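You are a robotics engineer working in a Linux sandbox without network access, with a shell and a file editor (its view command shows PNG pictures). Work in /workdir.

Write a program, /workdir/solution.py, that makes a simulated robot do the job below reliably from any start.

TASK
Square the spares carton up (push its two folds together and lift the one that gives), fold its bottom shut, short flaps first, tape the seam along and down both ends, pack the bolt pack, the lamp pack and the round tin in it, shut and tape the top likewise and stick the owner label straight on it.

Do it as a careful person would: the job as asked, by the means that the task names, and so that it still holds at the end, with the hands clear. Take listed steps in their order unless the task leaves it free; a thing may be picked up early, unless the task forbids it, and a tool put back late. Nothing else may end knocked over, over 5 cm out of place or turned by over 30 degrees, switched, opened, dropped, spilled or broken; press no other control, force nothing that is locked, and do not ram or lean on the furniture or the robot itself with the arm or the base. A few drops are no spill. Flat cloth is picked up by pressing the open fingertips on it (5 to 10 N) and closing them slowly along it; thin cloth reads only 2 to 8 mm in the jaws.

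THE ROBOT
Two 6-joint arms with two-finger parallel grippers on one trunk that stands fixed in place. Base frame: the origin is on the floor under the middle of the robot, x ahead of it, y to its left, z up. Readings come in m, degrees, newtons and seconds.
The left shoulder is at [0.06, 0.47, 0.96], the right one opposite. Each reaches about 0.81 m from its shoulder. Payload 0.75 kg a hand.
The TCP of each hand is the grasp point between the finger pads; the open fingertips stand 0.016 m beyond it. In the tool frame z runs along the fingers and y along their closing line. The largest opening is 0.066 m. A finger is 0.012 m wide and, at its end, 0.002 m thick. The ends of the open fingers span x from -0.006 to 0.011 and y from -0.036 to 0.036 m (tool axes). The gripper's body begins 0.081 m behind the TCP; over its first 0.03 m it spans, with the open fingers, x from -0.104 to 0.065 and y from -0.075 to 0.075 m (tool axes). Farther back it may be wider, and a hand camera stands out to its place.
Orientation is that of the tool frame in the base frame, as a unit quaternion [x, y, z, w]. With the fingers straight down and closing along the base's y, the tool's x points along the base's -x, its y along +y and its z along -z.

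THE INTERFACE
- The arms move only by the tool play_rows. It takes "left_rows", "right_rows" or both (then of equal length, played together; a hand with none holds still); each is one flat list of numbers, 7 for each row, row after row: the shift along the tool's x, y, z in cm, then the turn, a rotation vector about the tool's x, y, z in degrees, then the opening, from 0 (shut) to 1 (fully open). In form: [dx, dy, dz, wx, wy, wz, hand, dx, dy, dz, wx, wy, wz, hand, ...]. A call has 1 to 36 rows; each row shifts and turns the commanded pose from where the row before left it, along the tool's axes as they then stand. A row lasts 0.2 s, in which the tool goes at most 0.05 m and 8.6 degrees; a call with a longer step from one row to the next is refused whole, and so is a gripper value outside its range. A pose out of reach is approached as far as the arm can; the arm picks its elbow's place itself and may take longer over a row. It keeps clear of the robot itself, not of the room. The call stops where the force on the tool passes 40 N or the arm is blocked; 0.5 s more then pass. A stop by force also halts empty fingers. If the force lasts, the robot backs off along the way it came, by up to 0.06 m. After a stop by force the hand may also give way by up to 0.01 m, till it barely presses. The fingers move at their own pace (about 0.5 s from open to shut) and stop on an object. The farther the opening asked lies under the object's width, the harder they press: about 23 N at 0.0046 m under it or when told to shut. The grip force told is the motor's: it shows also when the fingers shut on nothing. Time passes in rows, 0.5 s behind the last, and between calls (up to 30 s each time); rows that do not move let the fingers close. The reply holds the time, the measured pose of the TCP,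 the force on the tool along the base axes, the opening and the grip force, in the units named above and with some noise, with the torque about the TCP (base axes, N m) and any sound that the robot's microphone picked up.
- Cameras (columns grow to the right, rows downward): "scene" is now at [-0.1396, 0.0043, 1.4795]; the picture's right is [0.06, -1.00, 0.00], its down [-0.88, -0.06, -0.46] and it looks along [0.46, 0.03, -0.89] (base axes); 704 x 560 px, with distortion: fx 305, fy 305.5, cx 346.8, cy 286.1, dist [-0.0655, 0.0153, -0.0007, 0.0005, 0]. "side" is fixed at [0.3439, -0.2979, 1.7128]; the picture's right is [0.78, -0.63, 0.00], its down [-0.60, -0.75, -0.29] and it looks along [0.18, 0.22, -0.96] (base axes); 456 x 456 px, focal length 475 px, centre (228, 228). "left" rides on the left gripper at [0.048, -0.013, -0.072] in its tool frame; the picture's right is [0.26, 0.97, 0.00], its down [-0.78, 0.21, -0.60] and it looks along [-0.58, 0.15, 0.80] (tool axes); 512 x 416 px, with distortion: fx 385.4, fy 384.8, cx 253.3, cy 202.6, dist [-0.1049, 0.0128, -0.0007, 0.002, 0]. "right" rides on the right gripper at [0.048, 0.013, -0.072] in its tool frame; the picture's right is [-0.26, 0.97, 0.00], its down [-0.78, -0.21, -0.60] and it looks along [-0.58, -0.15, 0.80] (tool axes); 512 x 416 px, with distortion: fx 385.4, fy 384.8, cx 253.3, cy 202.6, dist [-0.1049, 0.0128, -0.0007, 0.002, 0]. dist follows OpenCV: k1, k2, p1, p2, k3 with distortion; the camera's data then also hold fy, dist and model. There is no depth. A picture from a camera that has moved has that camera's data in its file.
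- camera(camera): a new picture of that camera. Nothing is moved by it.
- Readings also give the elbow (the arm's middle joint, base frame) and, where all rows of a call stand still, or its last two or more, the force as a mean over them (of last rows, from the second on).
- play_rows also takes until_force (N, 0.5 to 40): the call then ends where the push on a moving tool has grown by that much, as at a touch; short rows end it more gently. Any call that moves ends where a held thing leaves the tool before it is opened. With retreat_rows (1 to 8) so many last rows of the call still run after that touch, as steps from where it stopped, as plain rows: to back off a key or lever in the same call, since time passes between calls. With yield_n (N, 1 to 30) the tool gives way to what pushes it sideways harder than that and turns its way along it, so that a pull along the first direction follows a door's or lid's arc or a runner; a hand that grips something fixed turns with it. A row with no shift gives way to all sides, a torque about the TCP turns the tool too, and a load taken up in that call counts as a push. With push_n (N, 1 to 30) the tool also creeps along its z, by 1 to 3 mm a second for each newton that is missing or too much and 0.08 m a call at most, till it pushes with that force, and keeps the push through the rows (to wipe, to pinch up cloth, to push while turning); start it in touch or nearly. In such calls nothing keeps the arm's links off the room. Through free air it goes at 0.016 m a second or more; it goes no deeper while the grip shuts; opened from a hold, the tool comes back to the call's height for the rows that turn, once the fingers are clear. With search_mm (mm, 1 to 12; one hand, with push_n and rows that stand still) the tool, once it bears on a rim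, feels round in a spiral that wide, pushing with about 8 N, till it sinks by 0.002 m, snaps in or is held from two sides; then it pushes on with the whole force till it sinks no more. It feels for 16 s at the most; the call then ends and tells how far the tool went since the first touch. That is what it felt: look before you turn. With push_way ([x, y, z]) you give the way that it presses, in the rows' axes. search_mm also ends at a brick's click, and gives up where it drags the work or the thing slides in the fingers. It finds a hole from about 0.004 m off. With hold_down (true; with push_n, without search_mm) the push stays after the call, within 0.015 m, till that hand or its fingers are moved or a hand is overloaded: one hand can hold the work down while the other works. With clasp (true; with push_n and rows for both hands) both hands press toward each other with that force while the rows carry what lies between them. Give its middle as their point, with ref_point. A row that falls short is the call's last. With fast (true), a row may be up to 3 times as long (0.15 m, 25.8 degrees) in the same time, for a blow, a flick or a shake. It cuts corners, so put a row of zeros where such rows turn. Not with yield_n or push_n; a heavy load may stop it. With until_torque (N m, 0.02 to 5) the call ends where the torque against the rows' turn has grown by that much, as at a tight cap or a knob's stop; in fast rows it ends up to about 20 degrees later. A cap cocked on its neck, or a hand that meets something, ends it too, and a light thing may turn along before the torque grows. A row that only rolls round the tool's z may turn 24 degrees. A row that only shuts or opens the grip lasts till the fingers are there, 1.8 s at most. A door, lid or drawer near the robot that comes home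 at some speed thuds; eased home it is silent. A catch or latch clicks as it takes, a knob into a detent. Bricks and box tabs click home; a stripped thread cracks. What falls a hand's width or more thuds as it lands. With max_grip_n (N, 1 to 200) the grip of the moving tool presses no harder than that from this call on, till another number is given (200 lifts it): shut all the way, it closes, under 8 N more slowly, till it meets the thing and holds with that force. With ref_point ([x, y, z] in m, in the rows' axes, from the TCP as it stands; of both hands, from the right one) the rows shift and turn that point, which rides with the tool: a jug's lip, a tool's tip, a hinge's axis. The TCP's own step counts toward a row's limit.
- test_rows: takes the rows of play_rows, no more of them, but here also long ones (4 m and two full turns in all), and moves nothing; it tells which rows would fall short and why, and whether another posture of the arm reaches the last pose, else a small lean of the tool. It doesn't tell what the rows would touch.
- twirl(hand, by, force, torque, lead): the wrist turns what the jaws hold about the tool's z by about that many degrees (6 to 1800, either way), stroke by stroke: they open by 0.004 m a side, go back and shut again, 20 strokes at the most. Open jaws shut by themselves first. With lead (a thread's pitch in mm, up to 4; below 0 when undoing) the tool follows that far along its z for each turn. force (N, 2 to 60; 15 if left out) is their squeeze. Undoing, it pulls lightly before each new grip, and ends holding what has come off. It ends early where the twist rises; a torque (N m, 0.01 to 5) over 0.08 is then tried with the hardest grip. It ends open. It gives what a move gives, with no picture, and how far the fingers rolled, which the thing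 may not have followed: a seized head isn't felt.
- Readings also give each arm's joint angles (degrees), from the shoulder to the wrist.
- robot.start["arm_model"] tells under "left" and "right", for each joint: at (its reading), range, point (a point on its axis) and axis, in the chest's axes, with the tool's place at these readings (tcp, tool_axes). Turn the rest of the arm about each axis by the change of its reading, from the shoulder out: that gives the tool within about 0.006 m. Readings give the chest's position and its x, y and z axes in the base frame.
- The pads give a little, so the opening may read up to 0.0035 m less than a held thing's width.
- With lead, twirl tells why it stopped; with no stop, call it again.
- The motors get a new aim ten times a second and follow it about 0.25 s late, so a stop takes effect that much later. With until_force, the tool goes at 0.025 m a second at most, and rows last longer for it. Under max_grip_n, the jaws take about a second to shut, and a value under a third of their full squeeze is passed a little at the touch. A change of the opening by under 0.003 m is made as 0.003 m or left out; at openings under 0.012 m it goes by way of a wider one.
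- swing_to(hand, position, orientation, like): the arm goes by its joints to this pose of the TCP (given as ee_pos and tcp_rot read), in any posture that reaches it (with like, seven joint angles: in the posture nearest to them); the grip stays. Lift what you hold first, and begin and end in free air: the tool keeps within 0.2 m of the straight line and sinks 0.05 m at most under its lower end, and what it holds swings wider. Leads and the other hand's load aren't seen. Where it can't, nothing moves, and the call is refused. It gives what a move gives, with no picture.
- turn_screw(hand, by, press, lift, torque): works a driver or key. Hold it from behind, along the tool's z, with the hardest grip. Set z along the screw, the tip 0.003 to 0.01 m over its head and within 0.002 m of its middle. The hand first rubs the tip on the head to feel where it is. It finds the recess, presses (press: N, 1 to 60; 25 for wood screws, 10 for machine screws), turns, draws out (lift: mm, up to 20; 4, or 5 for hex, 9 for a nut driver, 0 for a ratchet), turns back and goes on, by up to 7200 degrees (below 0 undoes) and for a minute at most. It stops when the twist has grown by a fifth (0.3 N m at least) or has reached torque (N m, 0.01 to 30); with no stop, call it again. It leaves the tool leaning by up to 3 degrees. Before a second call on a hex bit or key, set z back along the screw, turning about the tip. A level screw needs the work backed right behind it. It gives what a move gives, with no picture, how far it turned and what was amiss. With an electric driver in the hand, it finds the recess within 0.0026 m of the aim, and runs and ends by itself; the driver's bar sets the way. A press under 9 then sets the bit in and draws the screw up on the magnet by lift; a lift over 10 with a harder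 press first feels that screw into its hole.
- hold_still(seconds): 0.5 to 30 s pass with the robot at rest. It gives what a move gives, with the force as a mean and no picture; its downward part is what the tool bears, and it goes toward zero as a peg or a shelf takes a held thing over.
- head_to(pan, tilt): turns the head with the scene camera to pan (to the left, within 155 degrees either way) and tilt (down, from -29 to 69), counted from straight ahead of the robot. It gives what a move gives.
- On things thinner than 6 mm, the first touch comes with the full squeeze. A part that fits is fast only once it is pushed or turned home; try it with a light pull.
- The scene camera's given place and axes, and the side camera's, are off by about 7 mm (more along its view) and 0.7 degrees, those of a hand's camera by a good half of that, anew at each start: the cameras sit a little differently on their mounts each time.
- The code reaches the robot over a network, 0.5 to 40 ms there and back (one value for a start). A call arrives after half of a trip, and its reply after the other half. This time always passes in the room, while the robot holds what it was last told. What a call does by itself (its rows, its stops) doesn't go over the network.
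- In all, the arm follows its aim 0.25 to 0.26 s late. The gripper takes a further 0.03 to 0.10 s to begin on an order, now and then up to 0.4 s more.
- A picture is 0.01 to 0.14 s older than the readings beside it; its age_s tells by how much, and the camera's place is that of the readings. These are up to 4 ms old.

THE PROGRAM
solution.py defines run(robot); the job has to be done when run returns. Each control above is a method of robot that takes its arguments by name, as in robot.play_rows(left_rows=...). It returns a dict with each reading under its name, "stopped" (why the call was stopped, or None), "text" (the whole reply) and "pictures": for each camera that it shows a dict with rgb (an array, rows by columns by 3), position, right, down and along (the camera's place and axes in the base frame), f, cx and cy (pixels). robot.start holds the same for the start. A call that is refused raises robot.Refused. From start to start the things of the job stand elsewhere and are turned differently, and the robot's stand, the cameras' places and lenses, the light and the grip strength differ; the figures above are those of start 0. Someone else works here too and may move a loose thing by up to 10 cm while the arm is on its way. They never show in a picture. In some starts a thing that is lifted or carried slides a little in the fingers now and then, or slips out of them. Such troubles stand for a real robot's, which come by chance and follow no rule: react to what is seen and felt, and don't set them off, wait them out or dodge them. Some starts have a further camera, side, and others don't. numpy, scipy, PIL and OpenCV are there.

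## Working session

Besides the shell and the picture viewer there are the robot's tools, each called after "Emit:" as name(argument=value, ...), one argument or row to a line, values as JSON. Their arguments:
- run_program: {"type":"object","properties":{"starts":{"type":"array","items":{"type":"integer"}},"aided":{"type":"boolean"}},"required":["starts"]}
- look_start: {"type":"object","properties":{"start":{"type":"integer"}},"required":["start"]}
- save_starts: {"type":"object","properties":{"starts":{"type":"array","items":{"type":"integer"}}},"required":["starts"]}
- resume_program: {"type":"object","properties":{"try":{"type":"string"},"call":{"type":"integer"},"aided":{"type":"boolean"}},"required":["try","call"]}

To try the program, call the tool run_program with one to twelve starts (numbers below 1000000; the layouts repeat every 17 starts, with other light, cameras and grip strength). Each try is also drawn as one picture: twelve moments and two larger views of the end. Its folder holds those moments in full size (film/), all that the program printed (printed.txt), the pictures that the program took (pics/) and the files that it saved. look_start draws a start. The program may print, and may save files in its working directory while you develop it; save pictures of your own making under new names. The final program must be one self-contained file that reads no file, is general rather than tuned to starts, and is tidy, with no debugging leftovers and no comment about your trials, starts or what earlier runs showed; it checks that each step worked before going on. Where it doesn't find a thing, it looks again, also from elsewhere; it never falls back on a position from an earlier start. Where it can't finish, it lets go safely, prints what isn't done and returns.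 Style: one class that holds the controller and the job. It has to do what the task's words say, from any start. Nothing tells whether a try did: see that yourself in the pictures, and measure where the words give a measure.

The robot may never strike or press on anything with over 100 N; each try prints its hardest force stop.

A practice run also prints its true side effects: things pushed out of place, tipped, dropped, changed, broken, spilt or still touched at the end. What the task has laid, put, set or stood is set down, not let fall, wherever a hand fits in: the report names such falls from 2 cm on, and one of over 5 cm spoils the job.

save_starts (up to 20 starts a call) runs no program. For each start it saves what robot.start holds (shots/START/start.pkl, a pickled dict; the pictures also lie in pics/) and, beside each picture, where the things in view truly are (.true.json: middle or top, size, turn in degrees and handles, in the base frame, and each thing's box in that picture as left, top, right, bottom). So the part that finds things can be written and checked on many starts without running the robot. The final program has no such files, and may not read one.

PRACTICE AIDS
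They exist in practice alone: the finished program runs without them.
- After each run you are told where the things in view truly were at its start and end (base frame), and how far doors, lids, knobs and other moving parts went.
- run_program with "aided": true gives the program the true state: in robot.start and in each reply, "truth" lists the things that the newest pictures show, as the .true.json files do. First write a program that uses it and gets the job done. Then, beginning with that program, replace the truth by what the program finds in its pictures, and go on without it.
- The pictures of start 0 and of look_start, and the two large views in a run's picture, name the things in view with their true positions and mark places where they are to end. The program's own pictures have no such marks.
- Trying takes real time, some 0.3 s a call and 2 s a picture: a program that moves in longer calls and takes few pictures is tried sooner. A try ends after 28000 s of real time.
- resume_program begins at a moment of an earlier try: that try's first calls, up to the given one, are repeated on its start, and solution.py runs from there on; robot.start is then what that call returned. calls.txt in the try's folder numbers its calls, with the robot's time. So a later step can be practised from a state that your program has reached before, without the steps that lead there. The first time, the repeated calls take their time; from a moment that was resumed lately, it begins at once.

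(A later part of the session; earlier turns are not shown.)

```bash
cd /workdir; cat src/e_see.py src/f_plan.py src/g_find.py
```

```text
    # ----------------------------------------------------------- calibration

    def look(self, camera):
        """A new picture, with the camera's true place and the robot's own parts masked."""
        view = view_of(self.robot.camera(camera=camera)['pictures'][camera])
        view.camera = camera
        if camera == 'scene':
            self.mask_arms(view)
        else:
            view.read, view.opening = self.read_joints(camera), self.width(camera)
            self.place_camera(view)
            self.mask_arms(view)
        return view

    def camera_pose(self, hand, read):
        p, R = self.placed(hand, read + self.arm[hand].offset)
        c, C = mounted(hand, self.arm[hand].mount)
        return p + R @ c, R @ C

    def place_camera(self, view):
        view.p, view.R = self.camera_pose(view.camera, view.read)

    def arm_parts(self, hand, q, opening):
        """The arm as convex bodies, the fingers first."""
        p, R, points, axes = chain(hand, q)
        p, points = p + self.arm[hand].shift, points + self.arm[hand].shift
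        parts = [p + corners @ R.T for corners in (*finger_points(opening), *HAND_BLOCKS)]
        for a, b in ((points[3], points[2]), (points[2], points[1])):
            axes = frame(b - a, y=rz(SIDE[hand] * q[0]) @ Y)
            parts.append(a + block((-0.04, 0.04), (-0.04, 0.04), (-0.03, np.linalg.norm(b - a) + 0.03)) @ axes.T)
        return parts

    def mask_arms(self, view):
        if view.camera == 'scene' and self.head is not None:
            view.p, view.R = self.head
        for hand in HANDS:
            parts = self.arm_parts(hand, self.joints(hand), self.width(hand))
            own = hand == view.camera
            for corners in parts[:2] if own else parts:
                grow = (30 if self.head is None else 9) if own else 2 if view.camera == 'scene' else 6
                view.free &= 1 - outline_mask(view, corners, grow)

    def park(self, *hands):
        self.swing(**{hand: (PARKED, None) for hand in hands})
        self.trim(*hands, gain=0.5)

    def survey(self):
        """Looks the table over with both hands, and works out where the hands and cameras truly are."""
        self.reply = self.robot.head_to(pan=0, tilt=50)
        self.park(*HANDS)
        scene, views = self.look('scene'), []
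        for q in SURVEY:
            self.swing(left=(q, JAW), right=(q, JAW))
            self.trim(*HANDS, gain=0.3)
            views += [self.look(hand) for hand in HANDS]
        self.park(*HANDS)
        self.calibrate_arms(views)
        self.calibrate_head(scene, views)

    def calibrate_arms(self, views):
        first, second, ray1, ray2 = table_matches(views)
        spread = np.tile([1, 0.5, 0.5, 3, 3, 3, 0.005, 0.005, 0.005, 0.3, 0.3, 0.3, 0.001, 0.001, 0.002], 2)
        aims = {hand: self.arm[hand].q - self.arm[hand].offset for hand in HANDS}

        def misfit(x):
            for hand, values in zip(HANDS, np.split(x * spread, 2)):
                self.arm[hand].offset, self.arm[hand].mount, self.arm[hand].shift = np.split(values, [6, 12])
            p, R = (np.array(a) for a in zip(*(self.camera_pose(view.camera, view.read) for view in views)))

            def spot(k, ray):
                d = np.einsum('nij,nj->ni', R[k], ray)
                return (p[k] + d * ((TABLE - p[k, 2]) / d[:, 2])[:, None])[:, :2]

            return np.concatenate([(spot(first, ray1) - spot(second, ray2)).ravel() / 0.002, x])

        x = np.zeros(len(spread))
        for scale in (10.0, 0.5):
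            x = least_squares(misfit, x, loss='soft_l1', f_scale=scale, max_nfev=12).x
        miss = 0.002 * np.median(np.abs(misfit(x)))
        if miss > 0.0015:
            raise RuntimeError('the hand cameras disagree about the table')
        for hand in HANDS:
            self.arm[hand].q = aims[hand] + self.arm[hand].offset
        for view in views:
            self.place_camera(view)

    def calibrate_head(self, scene, views):
        """Fits the scene camera to the table as the hand cameras saw it."""
        step, half = 0.002, 22
        grid = level_grid(0.12, 1.05, -0.75, 0.75, TABLE, step)
        textures, seen = (np.sum(a, 0, dtype=np.float32) for a in zip(*(grain(v, grid, 1.4, 10) for v in views)))
        known = textures / np.maximum(seen, 1)
        p, R = scene.p, scene.R
        spread = np.array([0.008, 0.008, 0.008, 0.7, 0.7, 0.7])
        for reach in (22, 3):
            texture, bare = grain(scene, grid, 0.8, 10)
            spots, pixels = [], []
            edge = half + reach
            for i in range(edge, grid.shape[0] - edge, 18):
                for j in range(edge, grid.shape[1] - edge, 18):
                    patch = np.s_[i - half:i + half + 1, j - half:j + half + 1]
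                    if ((seen[patch] > 0) & (bare[patch] > 0)).mean() < 0.85:
                        continue
                    score = cv2.matchTemplate(texture[i - edge:i + edge + 1, j - edge:j + edge + 1], known[patch],
                                              cv2.TM_CCOEFF_NORMED)
                    a, b = np.unravel_index(score.argmax(), score.shape)
                    if score[a, b] > 0.55 and 0 < min(a, b) and max(a, b) < 2 * reach:
                        shift = np.array([a + peak(*score[a - 1:a + 2, b]), b + peak(*score[a, b - 1:b + 2]), reach])
                        spots.append(grid[i, j])
                        pixels.append(project(scene, grid[i, j] - step * (shift - reach)))
            if len(spots) < 20:
                raise RuntimeError('the scene camera does not show enough of the table')
            spots, pixels = np.array(spots), np.array(pixels)

            def misfit(x, keep):
                scene.p, scene.R = p + (x * spread)[:3], turned((x * spread)[3:]) @ R
                return np.concatenate([(project(scene, spots[keep]) - pixels[keep]).ravel() / 0.3, x])

            x, keep, every = np.zeros(6), np.ones(len(spots), bool), slice(None)
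            for limit in (4.0, 1.5, 1.0):
                x = least_squares(misfit, x, loss='soft_l1', f_scale=0.7, args=(keep,), max_nfev=30).x
                miss = np.linalg.norm(misfit(x, every)[:-6].reshape(-1, 2), axis=1)
                keep = miss < max(limit, np.median(miss))
        self.head = (scene.p, scene.R)

    # --------------------------------------------------------- keeping clear

    def links(self, hand, q):
        """Points along the forearm and the upper arm."""
        points = chain(hand, q)[2] + self.arm[hand].shift
        return np.vstack([np.linspace(points[3], points[2], 10), np.linspace(points[2], points[1], 8)[:5]])

    def room(self, hand, q, opening, bodies):
        """How far the arm in this posture, with what it holds, stays from the bodies."""
        p, R = self.placed(hand, q)
        points = p + np.vstack([hand_skin(opening), self.arm[hand].held]) @ R.T
        return min(gap(points, bodies), gap(self.links(hand, q), bodies) - 0.04)

    def other_arm(self, hand):
        other = HANDS[hand == 'left']
        arm = self.arm[other]
        p, R = self.placed(other, arm.q)
        shapes = [*finger_points(arm.grip), *HAND_BLOCKS] + [arm.held] * (len(arm.held) > 0)
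        bodies = [body(p + R @ (c.min(0) + c.max(0)) / 2, R, np.ptp(c, axis=0)) for c in shapes]
        joints = chain(other, arm.q)[2]
        return bodies + [body((a + b) / 2, frame(b - a, y=rz(SIDE[other] * arm.q[0]) @ Y), (0.08, 0.08, 0.36))
                         for a, b in ((joints[1], joints[2]), (joints[2], joints[3]))]

    def around(self, *but):
        """All that stands on the table, but for the things named."""
        bodies = [body(thing.p + thing.R @ part.p, thing.R @ part.R, part.size) for name, thing in self.things.items()
                  if name not in but for part in (KINDS[name].solids if name in KINDS else [FEEDER])]
        return bodies if 'carton' in but or self.box is None else bodies + panels(self.box)

    def eased(self, hand, w):
        """The waypoint, leant about the fingertips toward the shoulder as far as the arm's reach demands."""
        tip = w.p + TIP * w.R[:, 2]
        axis = unit(np.cross(w.R[:, 2], tip - SHOULDER[hand]))
        for lean in range(0, 60, 2):
            R = turned(lean * axis) @ w.R
            if np.linalg.norm(tip - (TIP + HAND) * R[:, 2] - SHOULDER[hand]) < 0.595:
                break
        return tip_way(tip, R, w.grip, w.push)

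    def follow(self, hand, ways):
        """The postures in which the arm can go straight through all the waypoints, or None."""
        first = self.solve(hand, ways[0].p, ways[0].R)
        for q in () if first is None else sorted((first, flipped(first)), key=lambda q: abs(q[3]) - 60 * (q[4] > 0)):
            postures, fine = [], True
            for a, b in zip(ways[:1] + ways, ways):
                turn = turn_of(a.R.T @ b.R)
                count = 1 + int(max(np.linalg.norm(b.p - a.p) / 0.03, np.linalg.norm(turn) / 10))
                for t in np.arange(1, count + 1) / count:
                    if fine:
                        before, q = q, self.solve(hand, a.p + t * (b.p - a.p), a.R @ turned(t * turn), q)
                        fine = margin(q) > 5 and abs(q[4]) > 10 and np.abs(q - before).max() < 45
                postures.append(q)
            if fine:
                return postures
        return None

    def choose(self, hand, options, bodies, enough=0.015):
        """Of (cost, waypoints, value) options: the value of the cheapest one in reach with enough room."""
        best = (-np.inf, None)
        for cost, ways, value in sorted(options, key=lambda option: option[0]):
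            score = enough - cost
            if score <= best[0]:
                break
            postures = self.follow(hand, ways)
            for q, w in zip(postures or (), ways):
                if score > best[0]:
                    score = min(score, self.room(hand, q, w.grip or 0.0, bodies) - cost)
            if postures and score > best[0]:
                best = (score, value, cost)
        if best[1] is None:
            raise RuntimeError(f'the {hand} arm does not reach the work')
        self.note(f'chose {hand} room {best[0] + best[2]:.4f} cost {best[2]:.4f}', None)
        return best[1]

    def sweep(self, hand, q0, q1, grip):
        """A path that moves all joints evenly, but for the wrist's rolls, which rest while it straightens."""
        if q0[4] * q1[4] < 0 and np.abs(q1 - q0)[[3, 5]].max() > 1:
            a, b = (q0 + (q1 - q0) * np.clip((q0[4] - bend) / (q0[4] - q1[4]), 0, 1)
                    for bend in np.sign(q0[4]) * np.array([14, -14]))
            a[[3, 5]] = b[[3, 5]] = (a + b)[[3, 5]] / 2
            return self.sweep(hand, q0, a, grip) + self.sweep(hand, a, b, grip) + self.sweep(hand, b, q1, grip)
        poses = [fk(hand, q0 + t * (q1 - q0)) for t in np.linspace(0, 1, 9)]
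        count = 1 + int(8 * max(max(np.linalg.norm(b[0] - a[0]) / 0.04, np.linalg.norm(turn_of(a[1].T @ b[1])) / 8)
                                for a, b in zip(poses, poses[1:])))
        count = max(count, int(np.abs(q1 - q0).max() / 12))
        return [(q0 + (q1 - q0) * k / count, grip, np.zeros(3)) for k in range(1, count + 1)]

    def route(self, hand, goal, grip, bodies):
        """A path through free air to a posture, on which a load's weight does not turn it in the jaws."""
        start, (mass, centre) = self.arm[hand].q, self.arm[hand].load
        need = min(0.025, *(self.room(hand, q, grip, bodies) - 0.003 for q in (start, goal)))

        def raised(q, by):
            p, R = self.placed(hand, q)
            return self.solve(hand, p + by * (Z + 0.3 * unit((SHOULDER[hand] - p) * [1, 1, 0])), R, q)

        detours = [[]]
        for by in (0.05, 0.1, 0.16, 0.24):
            detours += [[raised(goal, by)], [raised(start, by)], [raised(start, by), raised(goal, by)]]
        detours += [[PARKED], [STRETCHED]] + [[raised(start, by), PARKED, raised(goal, by)] for by in (0.05, 0.1, 0.16)]
        chance = np.random.default_rng(0)
        detours += [[q + chance.normal(0, 18, 6) for q in (start, goal)] for _ in range(150)]
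        for detour in detours:
            if all(margin(q) > 0 for q in detour):
                stops = [start, *detour, goal]
                path = [step for a, b in zip(stops, stops[1:]) for step in self.sweep(hand, a, b, grip)]
                postures = [start] + [step[0] for step in path]
                postures += [(a + b) / 2 for a, b in zip(postures, postures[1:])]
                if (all(9.81 * mass * abs(np.cross(centre, fk(hand, q)[1][2])[1]) < 0.18 for q in postures)
                        and all(self.room(hand, q, grip, bodies) >= need for q in postures)):
                    return path
        raise RuntimeError(f'the {hand} arm finds no free way')

    def release(self, hand):
        """Opens a hand where it is and lifts it clear."""
        self.unload(hand)
        self.jaws(200, **{hand: min(JAW, self.width(hand) + 0.03)})
        self.move(**{hand: self.eased(hand, self.shifted(hand, 0.09 * Z))})

    def travel(self, but=(), **goals):
        """Takes the hands through free air to the first of the waypoints ahead of them; for None, parks them."""
        starts, paths = {hand: self.arm[hand].q for hand in goals}, {}
        try:
            for hand, ways in goals.items():
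                postures = [PARKED] if ways is None else self.follow(hand, ways)
                if postures is None:
                    raise RuntimeError(f'a pose is out of reach of the {hand} arm')
                q, grip = postures[0], self.arm[hand].grip if ways is None or ways[0].grip is None else ways[0].grip
                paths[hand] = self.route(hand, q, grip, [*FURNITURE, *self.around(*but), *self.other_arm(hand)])
                self.arm[hand].q = q
            apart = True
            for k in range(max(map(len, paths.values())) if len(paths) == 2 else 0):
                (q, grip, _), (self.arm['right'].q, _, _) = (paths[h][min(k, len(paths[h]) - 1)] for h in HANDS)
                apart = apart and self.room('left', q, grip, self.other_arm('left')) > 0.01
        finally:
            for hand, q in starts.items():
                self.arm[hand].q = q
        for group in [paths] if apart else [{hand: path} for hand, path in paths.items()]:
            if self.play(group):
                raise RuntimeError('an arm met something on its way')
            self.trim(*group, gain=0.4)

    # ------------------------------------------------------ finding the things

    def sight(self, view, colours, *but):
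        """A view, where it shows the colours, and where neither the arms nor other things than those named are."""
        others = silhouette(view, [corners_of(part) for part in self.around(*but)], 1)
        return view, coloured(view, colours), view.free * (1 - others) * outline_mask(view, BENCH)

    def locate(self, name, view):
        """Looks for a thing in a view and notes its place. Tells whether it was there."""
        looks, old = KINDS[name], self.things.get(name, way((0.45, 0, 0), I))
        own = ('label', 'feeder') if name == 'label' else (name,)
        yaw = heading(old.R[:, 0])
        x, quality = match([self.sight(view, looks.colours, *own)], placing(looks.parts, TABLE + looks.height),
                           [*old.p[:2], yaw], [(turn,) for turn in looks.turns], (0.02, 0.02, 8))
        self.note(f'  {name} by {view.camera}: {(x * [1000, 1000, 1]).round(1)} q {quality:.2f}', None)
        if quality > 0.55:
            yaw += wrap(x[2] - yaw, 360 if name == 'gun' else 180) * (name != 'round tin')
            self.things.update(dict.fromkeys(own, way((*x[:2], TABLE + looks.height), rz(yaw))))
        return quality > 0.55

    def locate_carton(self, view, turns=(0,), skews=()):
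        """Looks for the carton in a view and notes its place, and its corner angle if some are given to try."""
        box = self.box
        x, quality = match([self.sight(view, {'brown': 1.0}, 'carton', 'leaflet', 'label', 'feeder', *GOODS)],
                           lambda x: [corners_of(part) for part in panels(rested(box, x))],
                           [*box.p[:2], 0, box.skew, 0, 0, 0, 0],
                           [(turn, skew, 0, 0, 0, 0) for turn in turns for skew in skews or (box.skew,)],
                           (0.02, 0.02, 6, 6 if skews else 0.3, *[0.3 + 3 * box.R[2, 2]] * 4))
        self.note(f'  carton by {view.camera}: {show(rested(box, x[:4]))} q {quality:.2f}', None)
        if quality > 0.5:
            self.box = rested(box, x[:4])
        return quality > 0.5

    def views(self, hands):
        """One new view after another: by the head, by the head with these hands out of the way, and by the hands."""
        yield self.look('scene')
        if hands:
            self.travel(**dict.fromkeys(hands))
        yield self.look('scene')
        for hand in hands:
            for q in SURVEY[[8, 6, 3]]:
                bodies = [*FURNITURE, *self.around(), *self.other_arm(hand)]
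                if self.room(hand, q, JAW, bodies) > 0.02:
                    self.play({hand: self.route(hand, q, JAW, bodies)})
                    yield self.look(hand)
            self.travel(**{hand: None})

    def find(self, *names, hands=HANDS):
        missing = list(names)
        for view in self.views(hands):
            missing = [name for name in missing if not self.locate(name, view)]
            if not missing:
                return
        raise RuntimeError('the ' + ' and the '.join(missing) + ' cannot be found')

    def find_carton(self, turns=(-10, 0, 10), skews=(), hands=HANDS):
        if not any(self.locate_carton(view, turns, skews) for view in self.views(hands)):
            raise RuntimeError('the carton is not seen as it should be')
        self.note('seen')

    def take_stock(self):
        """Finds the flat carton and all else on the table, and chooses how far out to work."""
        self.box = lying(np.array([0.45, 0.2, TABLE]), 0, 2)
        self.find_carton(range(-30, 31, 6))
        self.find(*KINDS)
        self.depth = float(np.clip(self.things['leaflet'].p[0] - 0.25, 0.42, 0.45))

    def approach(self, hand, name, plan, camera=None):
        """Takes a hand to the first of the waypoints that a plan gives for a thing, and looks from there.

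        Returns the plan, fitted to the thing's place as seen from close by; if the thing was moved, a new plan."""
        for _ in range(5):
            (ways, *rest), old = plan(), self.things[name]
            self.travel(**{hand: ways})
            self.settle(hand)
            if not self.locate(name, self.look(camera or hand)):
                self.find(name, hands=(hand,))
            new = self.things[name]
            if alike(old, new):
                Q = new.R @ old.R.T
                return [way(new.p + Q @ (w.p - old.p), Q @ w.R, w.grip) for w in ways], *rest
        raise RuntimeError(f'the {name} does not stay where it is seen')

    def approach_carton(self, plan):
        """Takes the hands to the first waypoints of a plan, and plans anew if the carton was moved meanwhile."""
        old, (goals, *rest) = self.box, plan()
        self.travel(**goals)
        self.locate_carton(self.look('scene'), range(-30, 31, 10))
        new, self.box = self.box, old
        if not alike(old, new):
            self.travel(left=None, right=None)
            self.find_carton(range(-40, 41, 8))
            goals, *rest = plan()
            self.travel(**goals)
        return goals, *rest

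    def inspect(self, hand, target, eyes):
        """A view of a spot from the first of the places to which the hand's camera can well be taken."""
        options = []
        for (k, eye), turn in itertools.product(enumerate(eyes), range(0, 360, 20)):
            w = moved(looking(hand, eye, target, rz(turn) @ X), 0, JAW)
            options.append((1e-3 * k, [w], [w]))
        self.travel(**{hand: self.choose(hand, options, [*FURNITURE, *self.around(), *self.other_arm(hand)], 0.03)})
        return self.look(hand)
```

```bash
cd /workdir; cat src/h_square.py src/i_fold.py
```

```text
    # ------------------------------------------------- squaring the carton up

    def on_table(self, spot, R, grip, toward, lift=0.0, push=(0, 0, 0)):
        """The waypoint with the fingertips on the table and their foremost low corner at a spot."""
        tips = np.vstack([finger[:4] for finger in finger_points(grip)]) @ R.T
        return way(spot - toward * (tips @ toward).max() + (lift - tips[:, 2].min()) * Z, R, grip, push)

    def stop_pose(self, fold, yaw, aside):
        """How the left hand can bear on the lower layer of the left fold: its axes, and where along the fold."""
        Q, options, points = rz(yaw), [], hand_skin(0.0)
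        for roll, lean, back in itertools.product(range(0, 360, 15), range(20, 36, 3), range(-10, 41, 10)):
            R = ry(-back) @ rx(-lean) @ rz(roll) @ frame(-Z, Y)
            edges = np.vstack([finger[:8] for finger in finger_points(0.0)]) @ R.T
            foremost = edges[edges[:, 1].argmin()]
            height = foremost[2] - edges[:, 2].min()
            if 0.0015 < height < 0.0044:
                beyond = (points @ R.T - foremost)[points[:, 2] < -0.02]
                more = 98 - np.degrees(np.arctan2(beyond[:, 2], -beyond[:, 1])).min()
                for along in (0.0, -0.012, -0.022, 0.012):
                    first = self.on_table(fold + Q @ [along, 0.008, 0], Q @ R, 0.0, -Q[:, 1])
                    last = self.on_table(aside + along * X, rx(-more) @ R, 0.0, -Y, 0.03)
                    ways = [moved(first, 0.09 * Z), first, self.on_table(aside + along * X, R, 0.0, -Y), last]
                    cost = 0.1 * abs(along) + 1e-4 * more + 2 * abs(height - 0.003)
                    options.append((cost, ways, (ways, R, more, along)))
        return self.choose('left', options, [FURNITURE[1], *self.around('carton')])

    def pusher_pose(self, fold, yaw, along):
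        """How the right hand's two fingers can bear on the top edge of the right fold."""
        Q, options = rz(yaw), []
        for side, lean, grip, shift in itertools.product((1, -1), (6, 0), (0.046, 0.03), (0.0, 0.008, -0.008)):
            at = np.clip(along + shift, grip / 2 - 0.042, 0.042 - grip / 2)
            R = rx(lean) @ frame(-Z, x=-side * Y)
            cost = 3e-4 * (6 - lean) + 0.002 * (side < 0) + 0.15 * (0.046 - grip) + 0.3 * abs(at - along)
            options.append((cost, [self.on_table(fold + Q @ [at, -LONG - SHORT - 0.012, 0], Q @ R, grip, Q[:, 1])],
                            (R, grip, at)))
        return self.choose('right', options, self.around('carton'), 0.008)

    def feel_table(self, **poses):
        """Sets the fingertips on the table and corrects the arms' height by what they read there."""
        self.move(speed=0.02, **{hand: way(w.p - 0.0025 * Z, w.R, w.grip) for hand, w in poses.items()})
        for hand, w in poses.items():
            arm, (p, R) = self.arm[hand], self.pose(hand)
            high = p[2] + (np.vstack(finger_points(self.width(hand))) @ R[2]).min() - TABLE
            arm.shift, arm.mount = arm.shift - high * Z, arm.mount - high * np.eye(6)[2]

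    def beside_folds(self):
        """The waypoints that set a hand beside each fold of the flat carton, and how the hands are to push."""
        fold = self.box.p + self.box.R @ [(LONG + SHORT) / 2, 0, 0]
        fold[2], yaw = TABLE, heading(self.box.R[:, 2])
        aside, Q = np.array([0.445, 0.05, TABLE]), rz(yaw)
        left, stop, more, along = self.stop_pose(fold, yaw, aside)
        pusher, grip, at = self.pusher_pose(fold, yaw, along)
        right = self.on_table(fold + Q @ [at, -LONG - SHORT - 0.012, 0], Q @ pusher, grip, Q[:, 1])
        return ({'left': left, 'right': [moved(right, 0.09 * Z), right]},
                (fold, yaw, aside), (stop, more, along), (pusher, grip, at))

    def push_folds(self, force):
        """Pushes the two folds together, lifts the right one and brings the walls upright."""
        goals, (fold, yaw, aside), (stop, more, along), (pusher, grip, at) = self.approach_carton(self.beside_folds)
        sides = np.vstack(finger_points(grip)) @ pusher.T
        low, high = (rim[rim[:, 1].argmax()] * [0, 1, 1] for rim in (sides[:4], sides[4:8]))

        def hands(skew, push, shifted=0.0, leant=0.0, back=0.0, down=0.0):
            Q, spot = rz(yaw * (1 - shifted)), fold + shifted * (aside - fold) + back * Y
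            left = self.on_table(spot + Q @ [along, 0.002 * sin(skew), 0], Q @ rx(-more * leant) @ stop, 0.0, -Q[:, 1],
                                 0.03 * leant + 0.003 * (down == 0), Q @ [0, -0.85 * push, -down])
            edge = [at, -LONG - SHORT * cos(skew) - 0.002 * sin(skew), 2 * BOARD + SHORT * sin(skew)]
            touch = low + unit(high - low) * np.interp(skew, (10, 40), (0.009, 0.012))
            return left, way(spot + Q @ (edge - touch), Q @ pusher, grip, Q @ [0, push, 0])

        def go(steps, speed):
            left, right = zip(*steps)
            return self.move(left=list(left), right=list(right), speed=speed)

        beside = {hand: ways[1] for hand, ways in goals.items()}
        self.move(speed=0.08, **{hand: way(w.p + 0.016 * Z, w.R) for hand, w in beside.items()})
        self.settle(*HANDS)
        self.feel_table(**beside)
        self.move(speed=0.02, **{hand: way(w.p + 0.003 * Z, w.R) for hand, w in beside.items()})
        go([hands(2, 0), hands(2, 0, down=4)] + [hands(2, f, down=4) for f in np.linspace(4, force, 5)], 0.02)
        self.note('pushed')
        go([hands(a, force, down=4) for a in (6, 10)], 0.015)
        self.note('gave')
        if np.linalg.norm(self.miss('right') - self.miss('left')) < 0.02:
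            go([hands(a, np.interp(a, (10, 16, 25, 40, 55), (force, 12, 8, 5, 3)), down=4) for a in range(13, 56, 3)], 0.06)
            self.note('55')
            go([hands(55, 2), hands(55, 2, 1), hands(60, 2, 1, 0.3)], 0.06)
            go([hands(a, 2, 1, min(1.0, (a - 50) / 30)) for a in range(65, 91, 5)], 0.07)
            self.note('square')
            go([hands(a, 1, 1, np.clip((a - 50) / 30, 0, 1), 0.07 * min(1.0, (90 - a) / 50)) for a in range(85, 29, -5)],
               0.07)
            self.box = lying(aside + 0.07 * Y, 0.0, 28.0)
        else:
            go([hands(10, 0)], 0.02)
        self.move(left=self.shifted('left', [0, 0.01, 0.1]),
                  right=[self.shifted('right', [0, -0.025, 0.02]), self.shifted('right', [0, -0.03, 0.1])])

    def square_up(self):
        for force in (18, 20, 22):
            self.push_folds(force)
            self.find_carton(skews=(2, 15, 28, 40))
            if self.box.skew > 15:
                return
            self.box.skew = 2.0
            self.find_carton()
        raise RuntimeError('the carton does not open')

    def flap_grip(self, box, k, fold, slant, side, grip=None, depth=0.03):
        """The waypoint that holds upper flap k by its edge, the hand slanted in the flap's plane."""
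        w = flap(box, k, fold)
        R = frame(w.along * sin(slant) - w.reach * cos(slant), y=side * w.face)
        return tip_way(w.hinge + w.reach * (FLAP - depth), R, grip)

    def standing_up(self):
        """The waypoints that take the lying tube by its upper bottom flap and stand it on end, bottom up."""
        box = carton(self.box.p, self.box.R @ rx(180), 180 - self.box.skew)
        hinge = wall(box, 3).hinge
        offset = box.R[:, 0] * ((box.p - hinge) @ box.R[:, 0] - 0.01)
        hinge, yaw = hinge + offset, heading(-box.R[:, 2])
        goal = np.array([self.depth + 0.055, -0.05, TABLE + FLAP + HIGH + 0.001])
        options = []
        for side, slant, bend in itertools.product((1, -1), (22, 30, 38), (35, 42, 50)):
            hold = moved(self.flap_grip(box, 3, -bend, slant, side, JAW, 0.036), offset)
            under = moved(hold, -min(0.038, hold.p[2] - TABLE - 0.05) * Z)

            def carried(to, tilt):
                turn = ry(tilt) @ rz(-yaw)
                return way(to + turn @ (hold.p - hinge), turn @ hold.R)

            ways = [moved(under, 0.045 * box.R[:, 2] + 0.06 * Z), moved(under, 0.045 * box.R[:, 2]), under, hold,
                    carried(hinge + 0.1 * Z, 10)]
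            ways += [carried(goal + [x, 0, z], 90 - bend) for x, z in ((-0.12, 0.06), (-0.02, 0.04), (-0.015, 0.014), (0, 0))]
            options.append((1e-4 * (slant - 22) + 3e-4 * (bend - 35), ways, ways))
        return [{'right': self.choose('right', options, [FURNITURE[1], *self.around('carton')])}]

    def stand_up(self):
        self.travel(left=None, right=None)
        for _ in range(3):
            self.find_carton(skews=(15, 28, 40))
            ways = self.approach_carton(self.standing_up)[0]['right']
            self.move(right=ways[1], speed=0.1)
            self.settle('right')
            self.move(right=ways[2:4], speed=0.06)
            self.note('scooped')
            self.jaws(right=0.0)
            self.note('pinched')
            if self.width('right') > 0.0015:
                break
            self.move(right=ways[3::-1], speed=0.08)
        else:
            raise RuntimeError("the lying carton's flap cannot be taken")
        self.move(right=ways[4:6], speed=0.1)
        self.note('hangs')
        self.move(right=ways[6:], speed=0.06)
        self.note('stands')
        self.jaws(right=0.04)
        self.move(right=moved(ways[-1], -0.06 * ways[-1].R[:, 2]))
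        self.box = carton([self.depth, -0.04, TABLE + FLAP + HIGH / 2], rz(90), 145)
        self.find_carton(skews=(125, 135, 145, 155))

    def pinch(self, box, hold, fold=0.0):
        """The waypoint of a hand that pinches an upper flap, given as (flap, place along it, slant, side)."""
        k, along, slant, side = hold
        return moved(self.flap_grip(box, k, fold, slant, side, 0.0, 0.033), along * wall(box, k).along)

    def leading(self, places, stages):
        """The waypoints that pinch two flaps, given as (flap, place along it, slants, sides), and lead the carton."""
        box, holds, ways = self.box, {}, {}
        path = [box, *(carton(stage.p + 0.007 * Z, stage.R, stage.skew) for stage in (box, *stages)), stages[-1]]
        for hand, (k, along, slants, sides) in places.items():
            options = []
            for side, slant, bend in itertools.product(sides, slants, (0, 10)):
                held = [self.pinch(stage, (k, along, slant, side), -bend) for stage in path]
                held = [self.eased(hand, moved(held[0], 0.055 * Z, JAW)), moved(held[0], 0, JAW), *held[1:]]
                cost = 1e-4 * (abs(slant) + 3 * bend)
                options.append((cost, held, (held, (k, along, slant, side))))
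            ways[hand], holds[hand] = self.choose(hand, options, [])
        return ways, holds

    def lead_by_flaps(self, places, stages):
        """Leads the carton through stages by two opposite flaps, and returns how they are held."""
        for _ in range(3):
            ways, holds = self.approach_carton(lambda: self.leading(places, stages))
            self.settle(*HANDS, within=0.003)
            self.move(speed=0.08, **{hand: w[1] for hand, w in ways.items()})
            self.jaws(left=0.0, right=0.0)
            self.note('pinched')
            if min(map(self.width, HANDS)) > 0.0015:
                self.move(speed=0.08, **{hand: w[2:] for hand, w in ways.items()})
                self.box = carton(stages[-1].p, stages[-1].R, stages[-1].skew, self.box.flaps)
                return holds
            self.let_go(*HANDS)
            self.travel(left=None, right=None)
            self.find_carton(skews=[self.box.skew + more for more in (-10, 0, 10)])
        raise RuntimeError("the carton's flaps cannot be taken")

    def let_go(self, *hands):
        """Opens the jaws and draws them off a flap."""
        self.jaws(**{hand: 0.04 for hand in hands})
        self.move(**{hand: self.eased(hand, self.shifted(hand, 0.055 * unit(Z - self.aim(hand)[1][:, 2])))
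                     for hand in hands})

    def true_up(self):
        """Bends the corners past square, so that they stay square."""
        places = {hand: (k, 0.0, range(-24, 25, 8), (1, -1)) for hand, k in zip(HANDS, (0, 2))}
        past = 28.0
        for _ in range(3):
            self.lead_by_flaps(places, [carton([self.depth - 0.01, -0.015, self.box.p[2]], rz(90), skew)
                                        for skew in (90, past, 90)])
            self.let_go(*HANDS)
            self.find_carton(skews=(80, 90, 100))
            if abs(self.box.skew - 90) < 8:
                return
            past = max(15.0, past - (self.box.skew - 90)) if self.box.skew > 90 else 140.0
        raise RuntimeError('the carton does not stay square')

    def turn_carton(self, x, y, yaw):
        return self.lead_by_flaps({'left': (3, 0.082, (-45, -30, -15), (1, -1)), 'right': (1, 0.075, (0,), (-1,))},
                                  [carton([x, y, self.box.p[2]], rz(yaw))])

    # ------------------------------------------------------ folding the flaps

    def flap_push(self, k, fold, R, grip, radius, aside=0.0, force=0.0):
        """The waypoint at which the fingers bear on the outside of upper flap k, a tip so far from its crease."""
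        w = flap(self.box, k, fold)
        radius -= abs(R[:, 1] @ w.reach) * grip / 2
        points = (finger_skin(grip) - TIP * Z) @ R.T
        over = points[(0.02 < points @ w.reach + radius) & (points @ w.reach + radius < FLAP)]
        spot = w.hinge + w.reach * radius + w.along * aside + w.face * (BOARD / 2 - (over @ w.face).min())
        return tip_way(spot, R, grip, -force * w.face)

    def folding_short(self):
        """The waypoints that fold both short flaps past level, each hand pushing against the other."""
        ways = {}
        for hand, k in (('left', 0), ('right', 2)):
            out, arc = wall(self.box, k).out, []
            for fold in (-15, 0, 15, 30, 50, 70, 90, 110, 126):
                lean = np.interp(fold, (0, 90, 130), (32, 15, 6))
                R = frame(-Z * cos(lean) - out * sin(lean), x=-out)
                arc.append(self.flap_push(k, fold, R, 0.056, 0.056, force=2.0 * (fold > 0)))
            ways[hand] = [self.eased(hand, moved(arc[0], 0.05 * Z))] + arc
        return [ways]

    def fold_short_flaps(self):
        ways = self.approach_carton(self.folding_short)[0]
        self.settle(*HANDS, within=0.003)
        self.move(speed=0.06, **{hand: w[1:] for hand, w in ways.items()})
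        self.note('folded')
        if max(self.miss(hand)[2] for hand in HANDS) > 0.02:
            raise RuntimeError('a short flap does not go down')
        self.move(speed=0.1, **{hand: [moved(back, 0) for back in w[-2:3:-1]] for hand, w in ways.items()})
        self.box.flaps[0, [0, 2]] = 62

    def astride(self, hold, lean, grip, inside, height, push=(0, 0, 0)):
        """The waypoint of a hand astride an upper flap, by the place of the outer fingertip from the crease."""
        k, along, slant, side = hold
        w = flap(self.box, k, lean)
        R = frame(w.along * sin(slant) - w.reach * cos(slant), y=side * w.face)
        spot = w.hinge + along * w.along - inside * w.out + height * Z - w.face * grip / 2
        low = min((R @ [x, 0, 0] for x in (-0.002, 0.009)), key=lambda corner: corner[2])
        return tip_way(spot - low, R, grip, push)

    def outer_push(self, hold, fold, lean, grip, force, radius=0.06):
        """The waypoint at which the outer finger of a hand astride a flap pushes it in."""
        return self.astride(hold, lean, grip, radius * sin(fold) - 0.002 * cos(fold),
                            radius * cos(fold) + 0.002 * sin(fold), -force * flap(self.box, hold[0], fold).face)

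    def crease_left_flap(self):
        """Squeezes the left short flap against its wall, so that it springs back no higher than level."""
        options = []
        for side, slant, along in itertools.product((1, -1), (8, 12, 16), (0.008, 0.016, 0.024)):
            hold = (0, -side * along, -side * slant, side)
            ways = [self.astride(hold, lean, JAW, -0.02, height)
                    for lean, height in ((-12, 0.1), (-5, 0.03), (0, 0.0), (0, -0.028))]
            options.append((1e-4 * slant, ways, (ways, hold)))
        ways, hold = self.choose('left', options, panels(self.box)[5:8:2], 0.01)
        self.travel(right=None, left=ways)
        self.settle('left', within=0.003)
        self.move(speed=0.07, left=ways[1:] + [self.astride(hold, 0, grip, -0.002 - 4 * grip ** 2, -0.028)
                                               for grip in np.linspace(0.06, 0.0, 9)])
        self.jaws(left=0.0)
        self.note('squeezed')
        self.move(speed=0.08, left=[self.astride(hold, 0, grip, -0.006, -0.028) for grip in (0.02, 0.035, 0.05)]
                  + [moved(w, 0, 0.05) for w in ways[2::-1]])
        self.box.flaps[0, 0] = 90

    def fold_over_edge(self, hand, k, along):
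        """Folds a long flap with the inner finger of the open hand; the outer one ends on the wall, as a stop."""
        w, options = flap(self.box, k, -34), []
        for side, slant in itertools.product((1, -1), range(-36, 37, 9)):
            R = frame(w.along * sin(slant) - w.reach * cos(slant), y=side * w.face)
            arc = [self.flap_push(k, fold, R, JAW, np.interp(fold, (30, 50, 90), (0.07, 0.057, 0.054)), along, 6 * (fold > 0))
                   for fold in (-12, 0, 15, 30, 50, 62, 75, 90)]
            ways = [moved(arc[0], 0.03 * Z)] + arc
            options.append((1e-4 * abs(slant), ways, ways))
        ways = self.choose(hand, options, self.other_arm(hand) + self.around('carton'))
        self.travel(**{hand: ways})
        self.settle(hand, within=0.003)
        self.move(speed=0.06, **{hand: ways[1:] + [way(ways[-1].p, ways[-1].R, push=-8 * Z)]})
        self.box.flaps[0, k] = 90
        self.note('folded')
        if self.miss(hand)[2] > 0.02:
            raise RuntimeError('a long flap does not go down')
        return ways

    def fold_long_flaps(self, left, right):
        """With both long flaps pinched: folds them over the short ones, and leaves a left finger on each."""
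        self.let_go('left')
        self.jaws(right=0.026)
        self.move(speed=0.05, right=[self.astride(right, 0, 0.026, -0.004, height) for height in (0.05, -0.01)])
        self.box.flaps[0, 2] = 90
        self.note('held')
        first = self.fold_over_edge('left', 3, -0.06)
        self.move(right=self.eased('right', self.astride(right, 0, 0.026, -0.012, 0.11)))
        second = self.fold_over_edge('right', 1, 0.06)
        self.move(speed=0.08, left=[moved(w, 0) for w in first[-2:3:-1]])
        self.box.flaps[0, 3] = 45
        hold = (3, 0.03, -42, 1)
        ways = [self.outer_push(hold, fold, 0, 0.055, max(0, fold - 45) / 7.5, 0.06) for fold in (30, 45, 60, 75, 90)]
        self.travel(left=[moved(ways[0], 0.03 * Z)] + ways)
        self.move(speed=0.06, left=ways + [way(ways[-1].p, ways[-1].R, push=-15 * Z)])
        self.box.flaps[0] = 90
        self.note('astride')
        self.move(right=moved(second[3], 0))

    def shut(self):
        """Folds the upper flaps shut, the short ones first; the left hand stays on them."""
        self.fold_short_flaps()
        self.locate_carton(self.look('scene'))
        self.crease_left_flap()
        self.locate_carton(self.look('scene'))
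        self.fold_long_flaps(**self.turn_carton(self.depth - 0.01, -0.05, SEAM))
```

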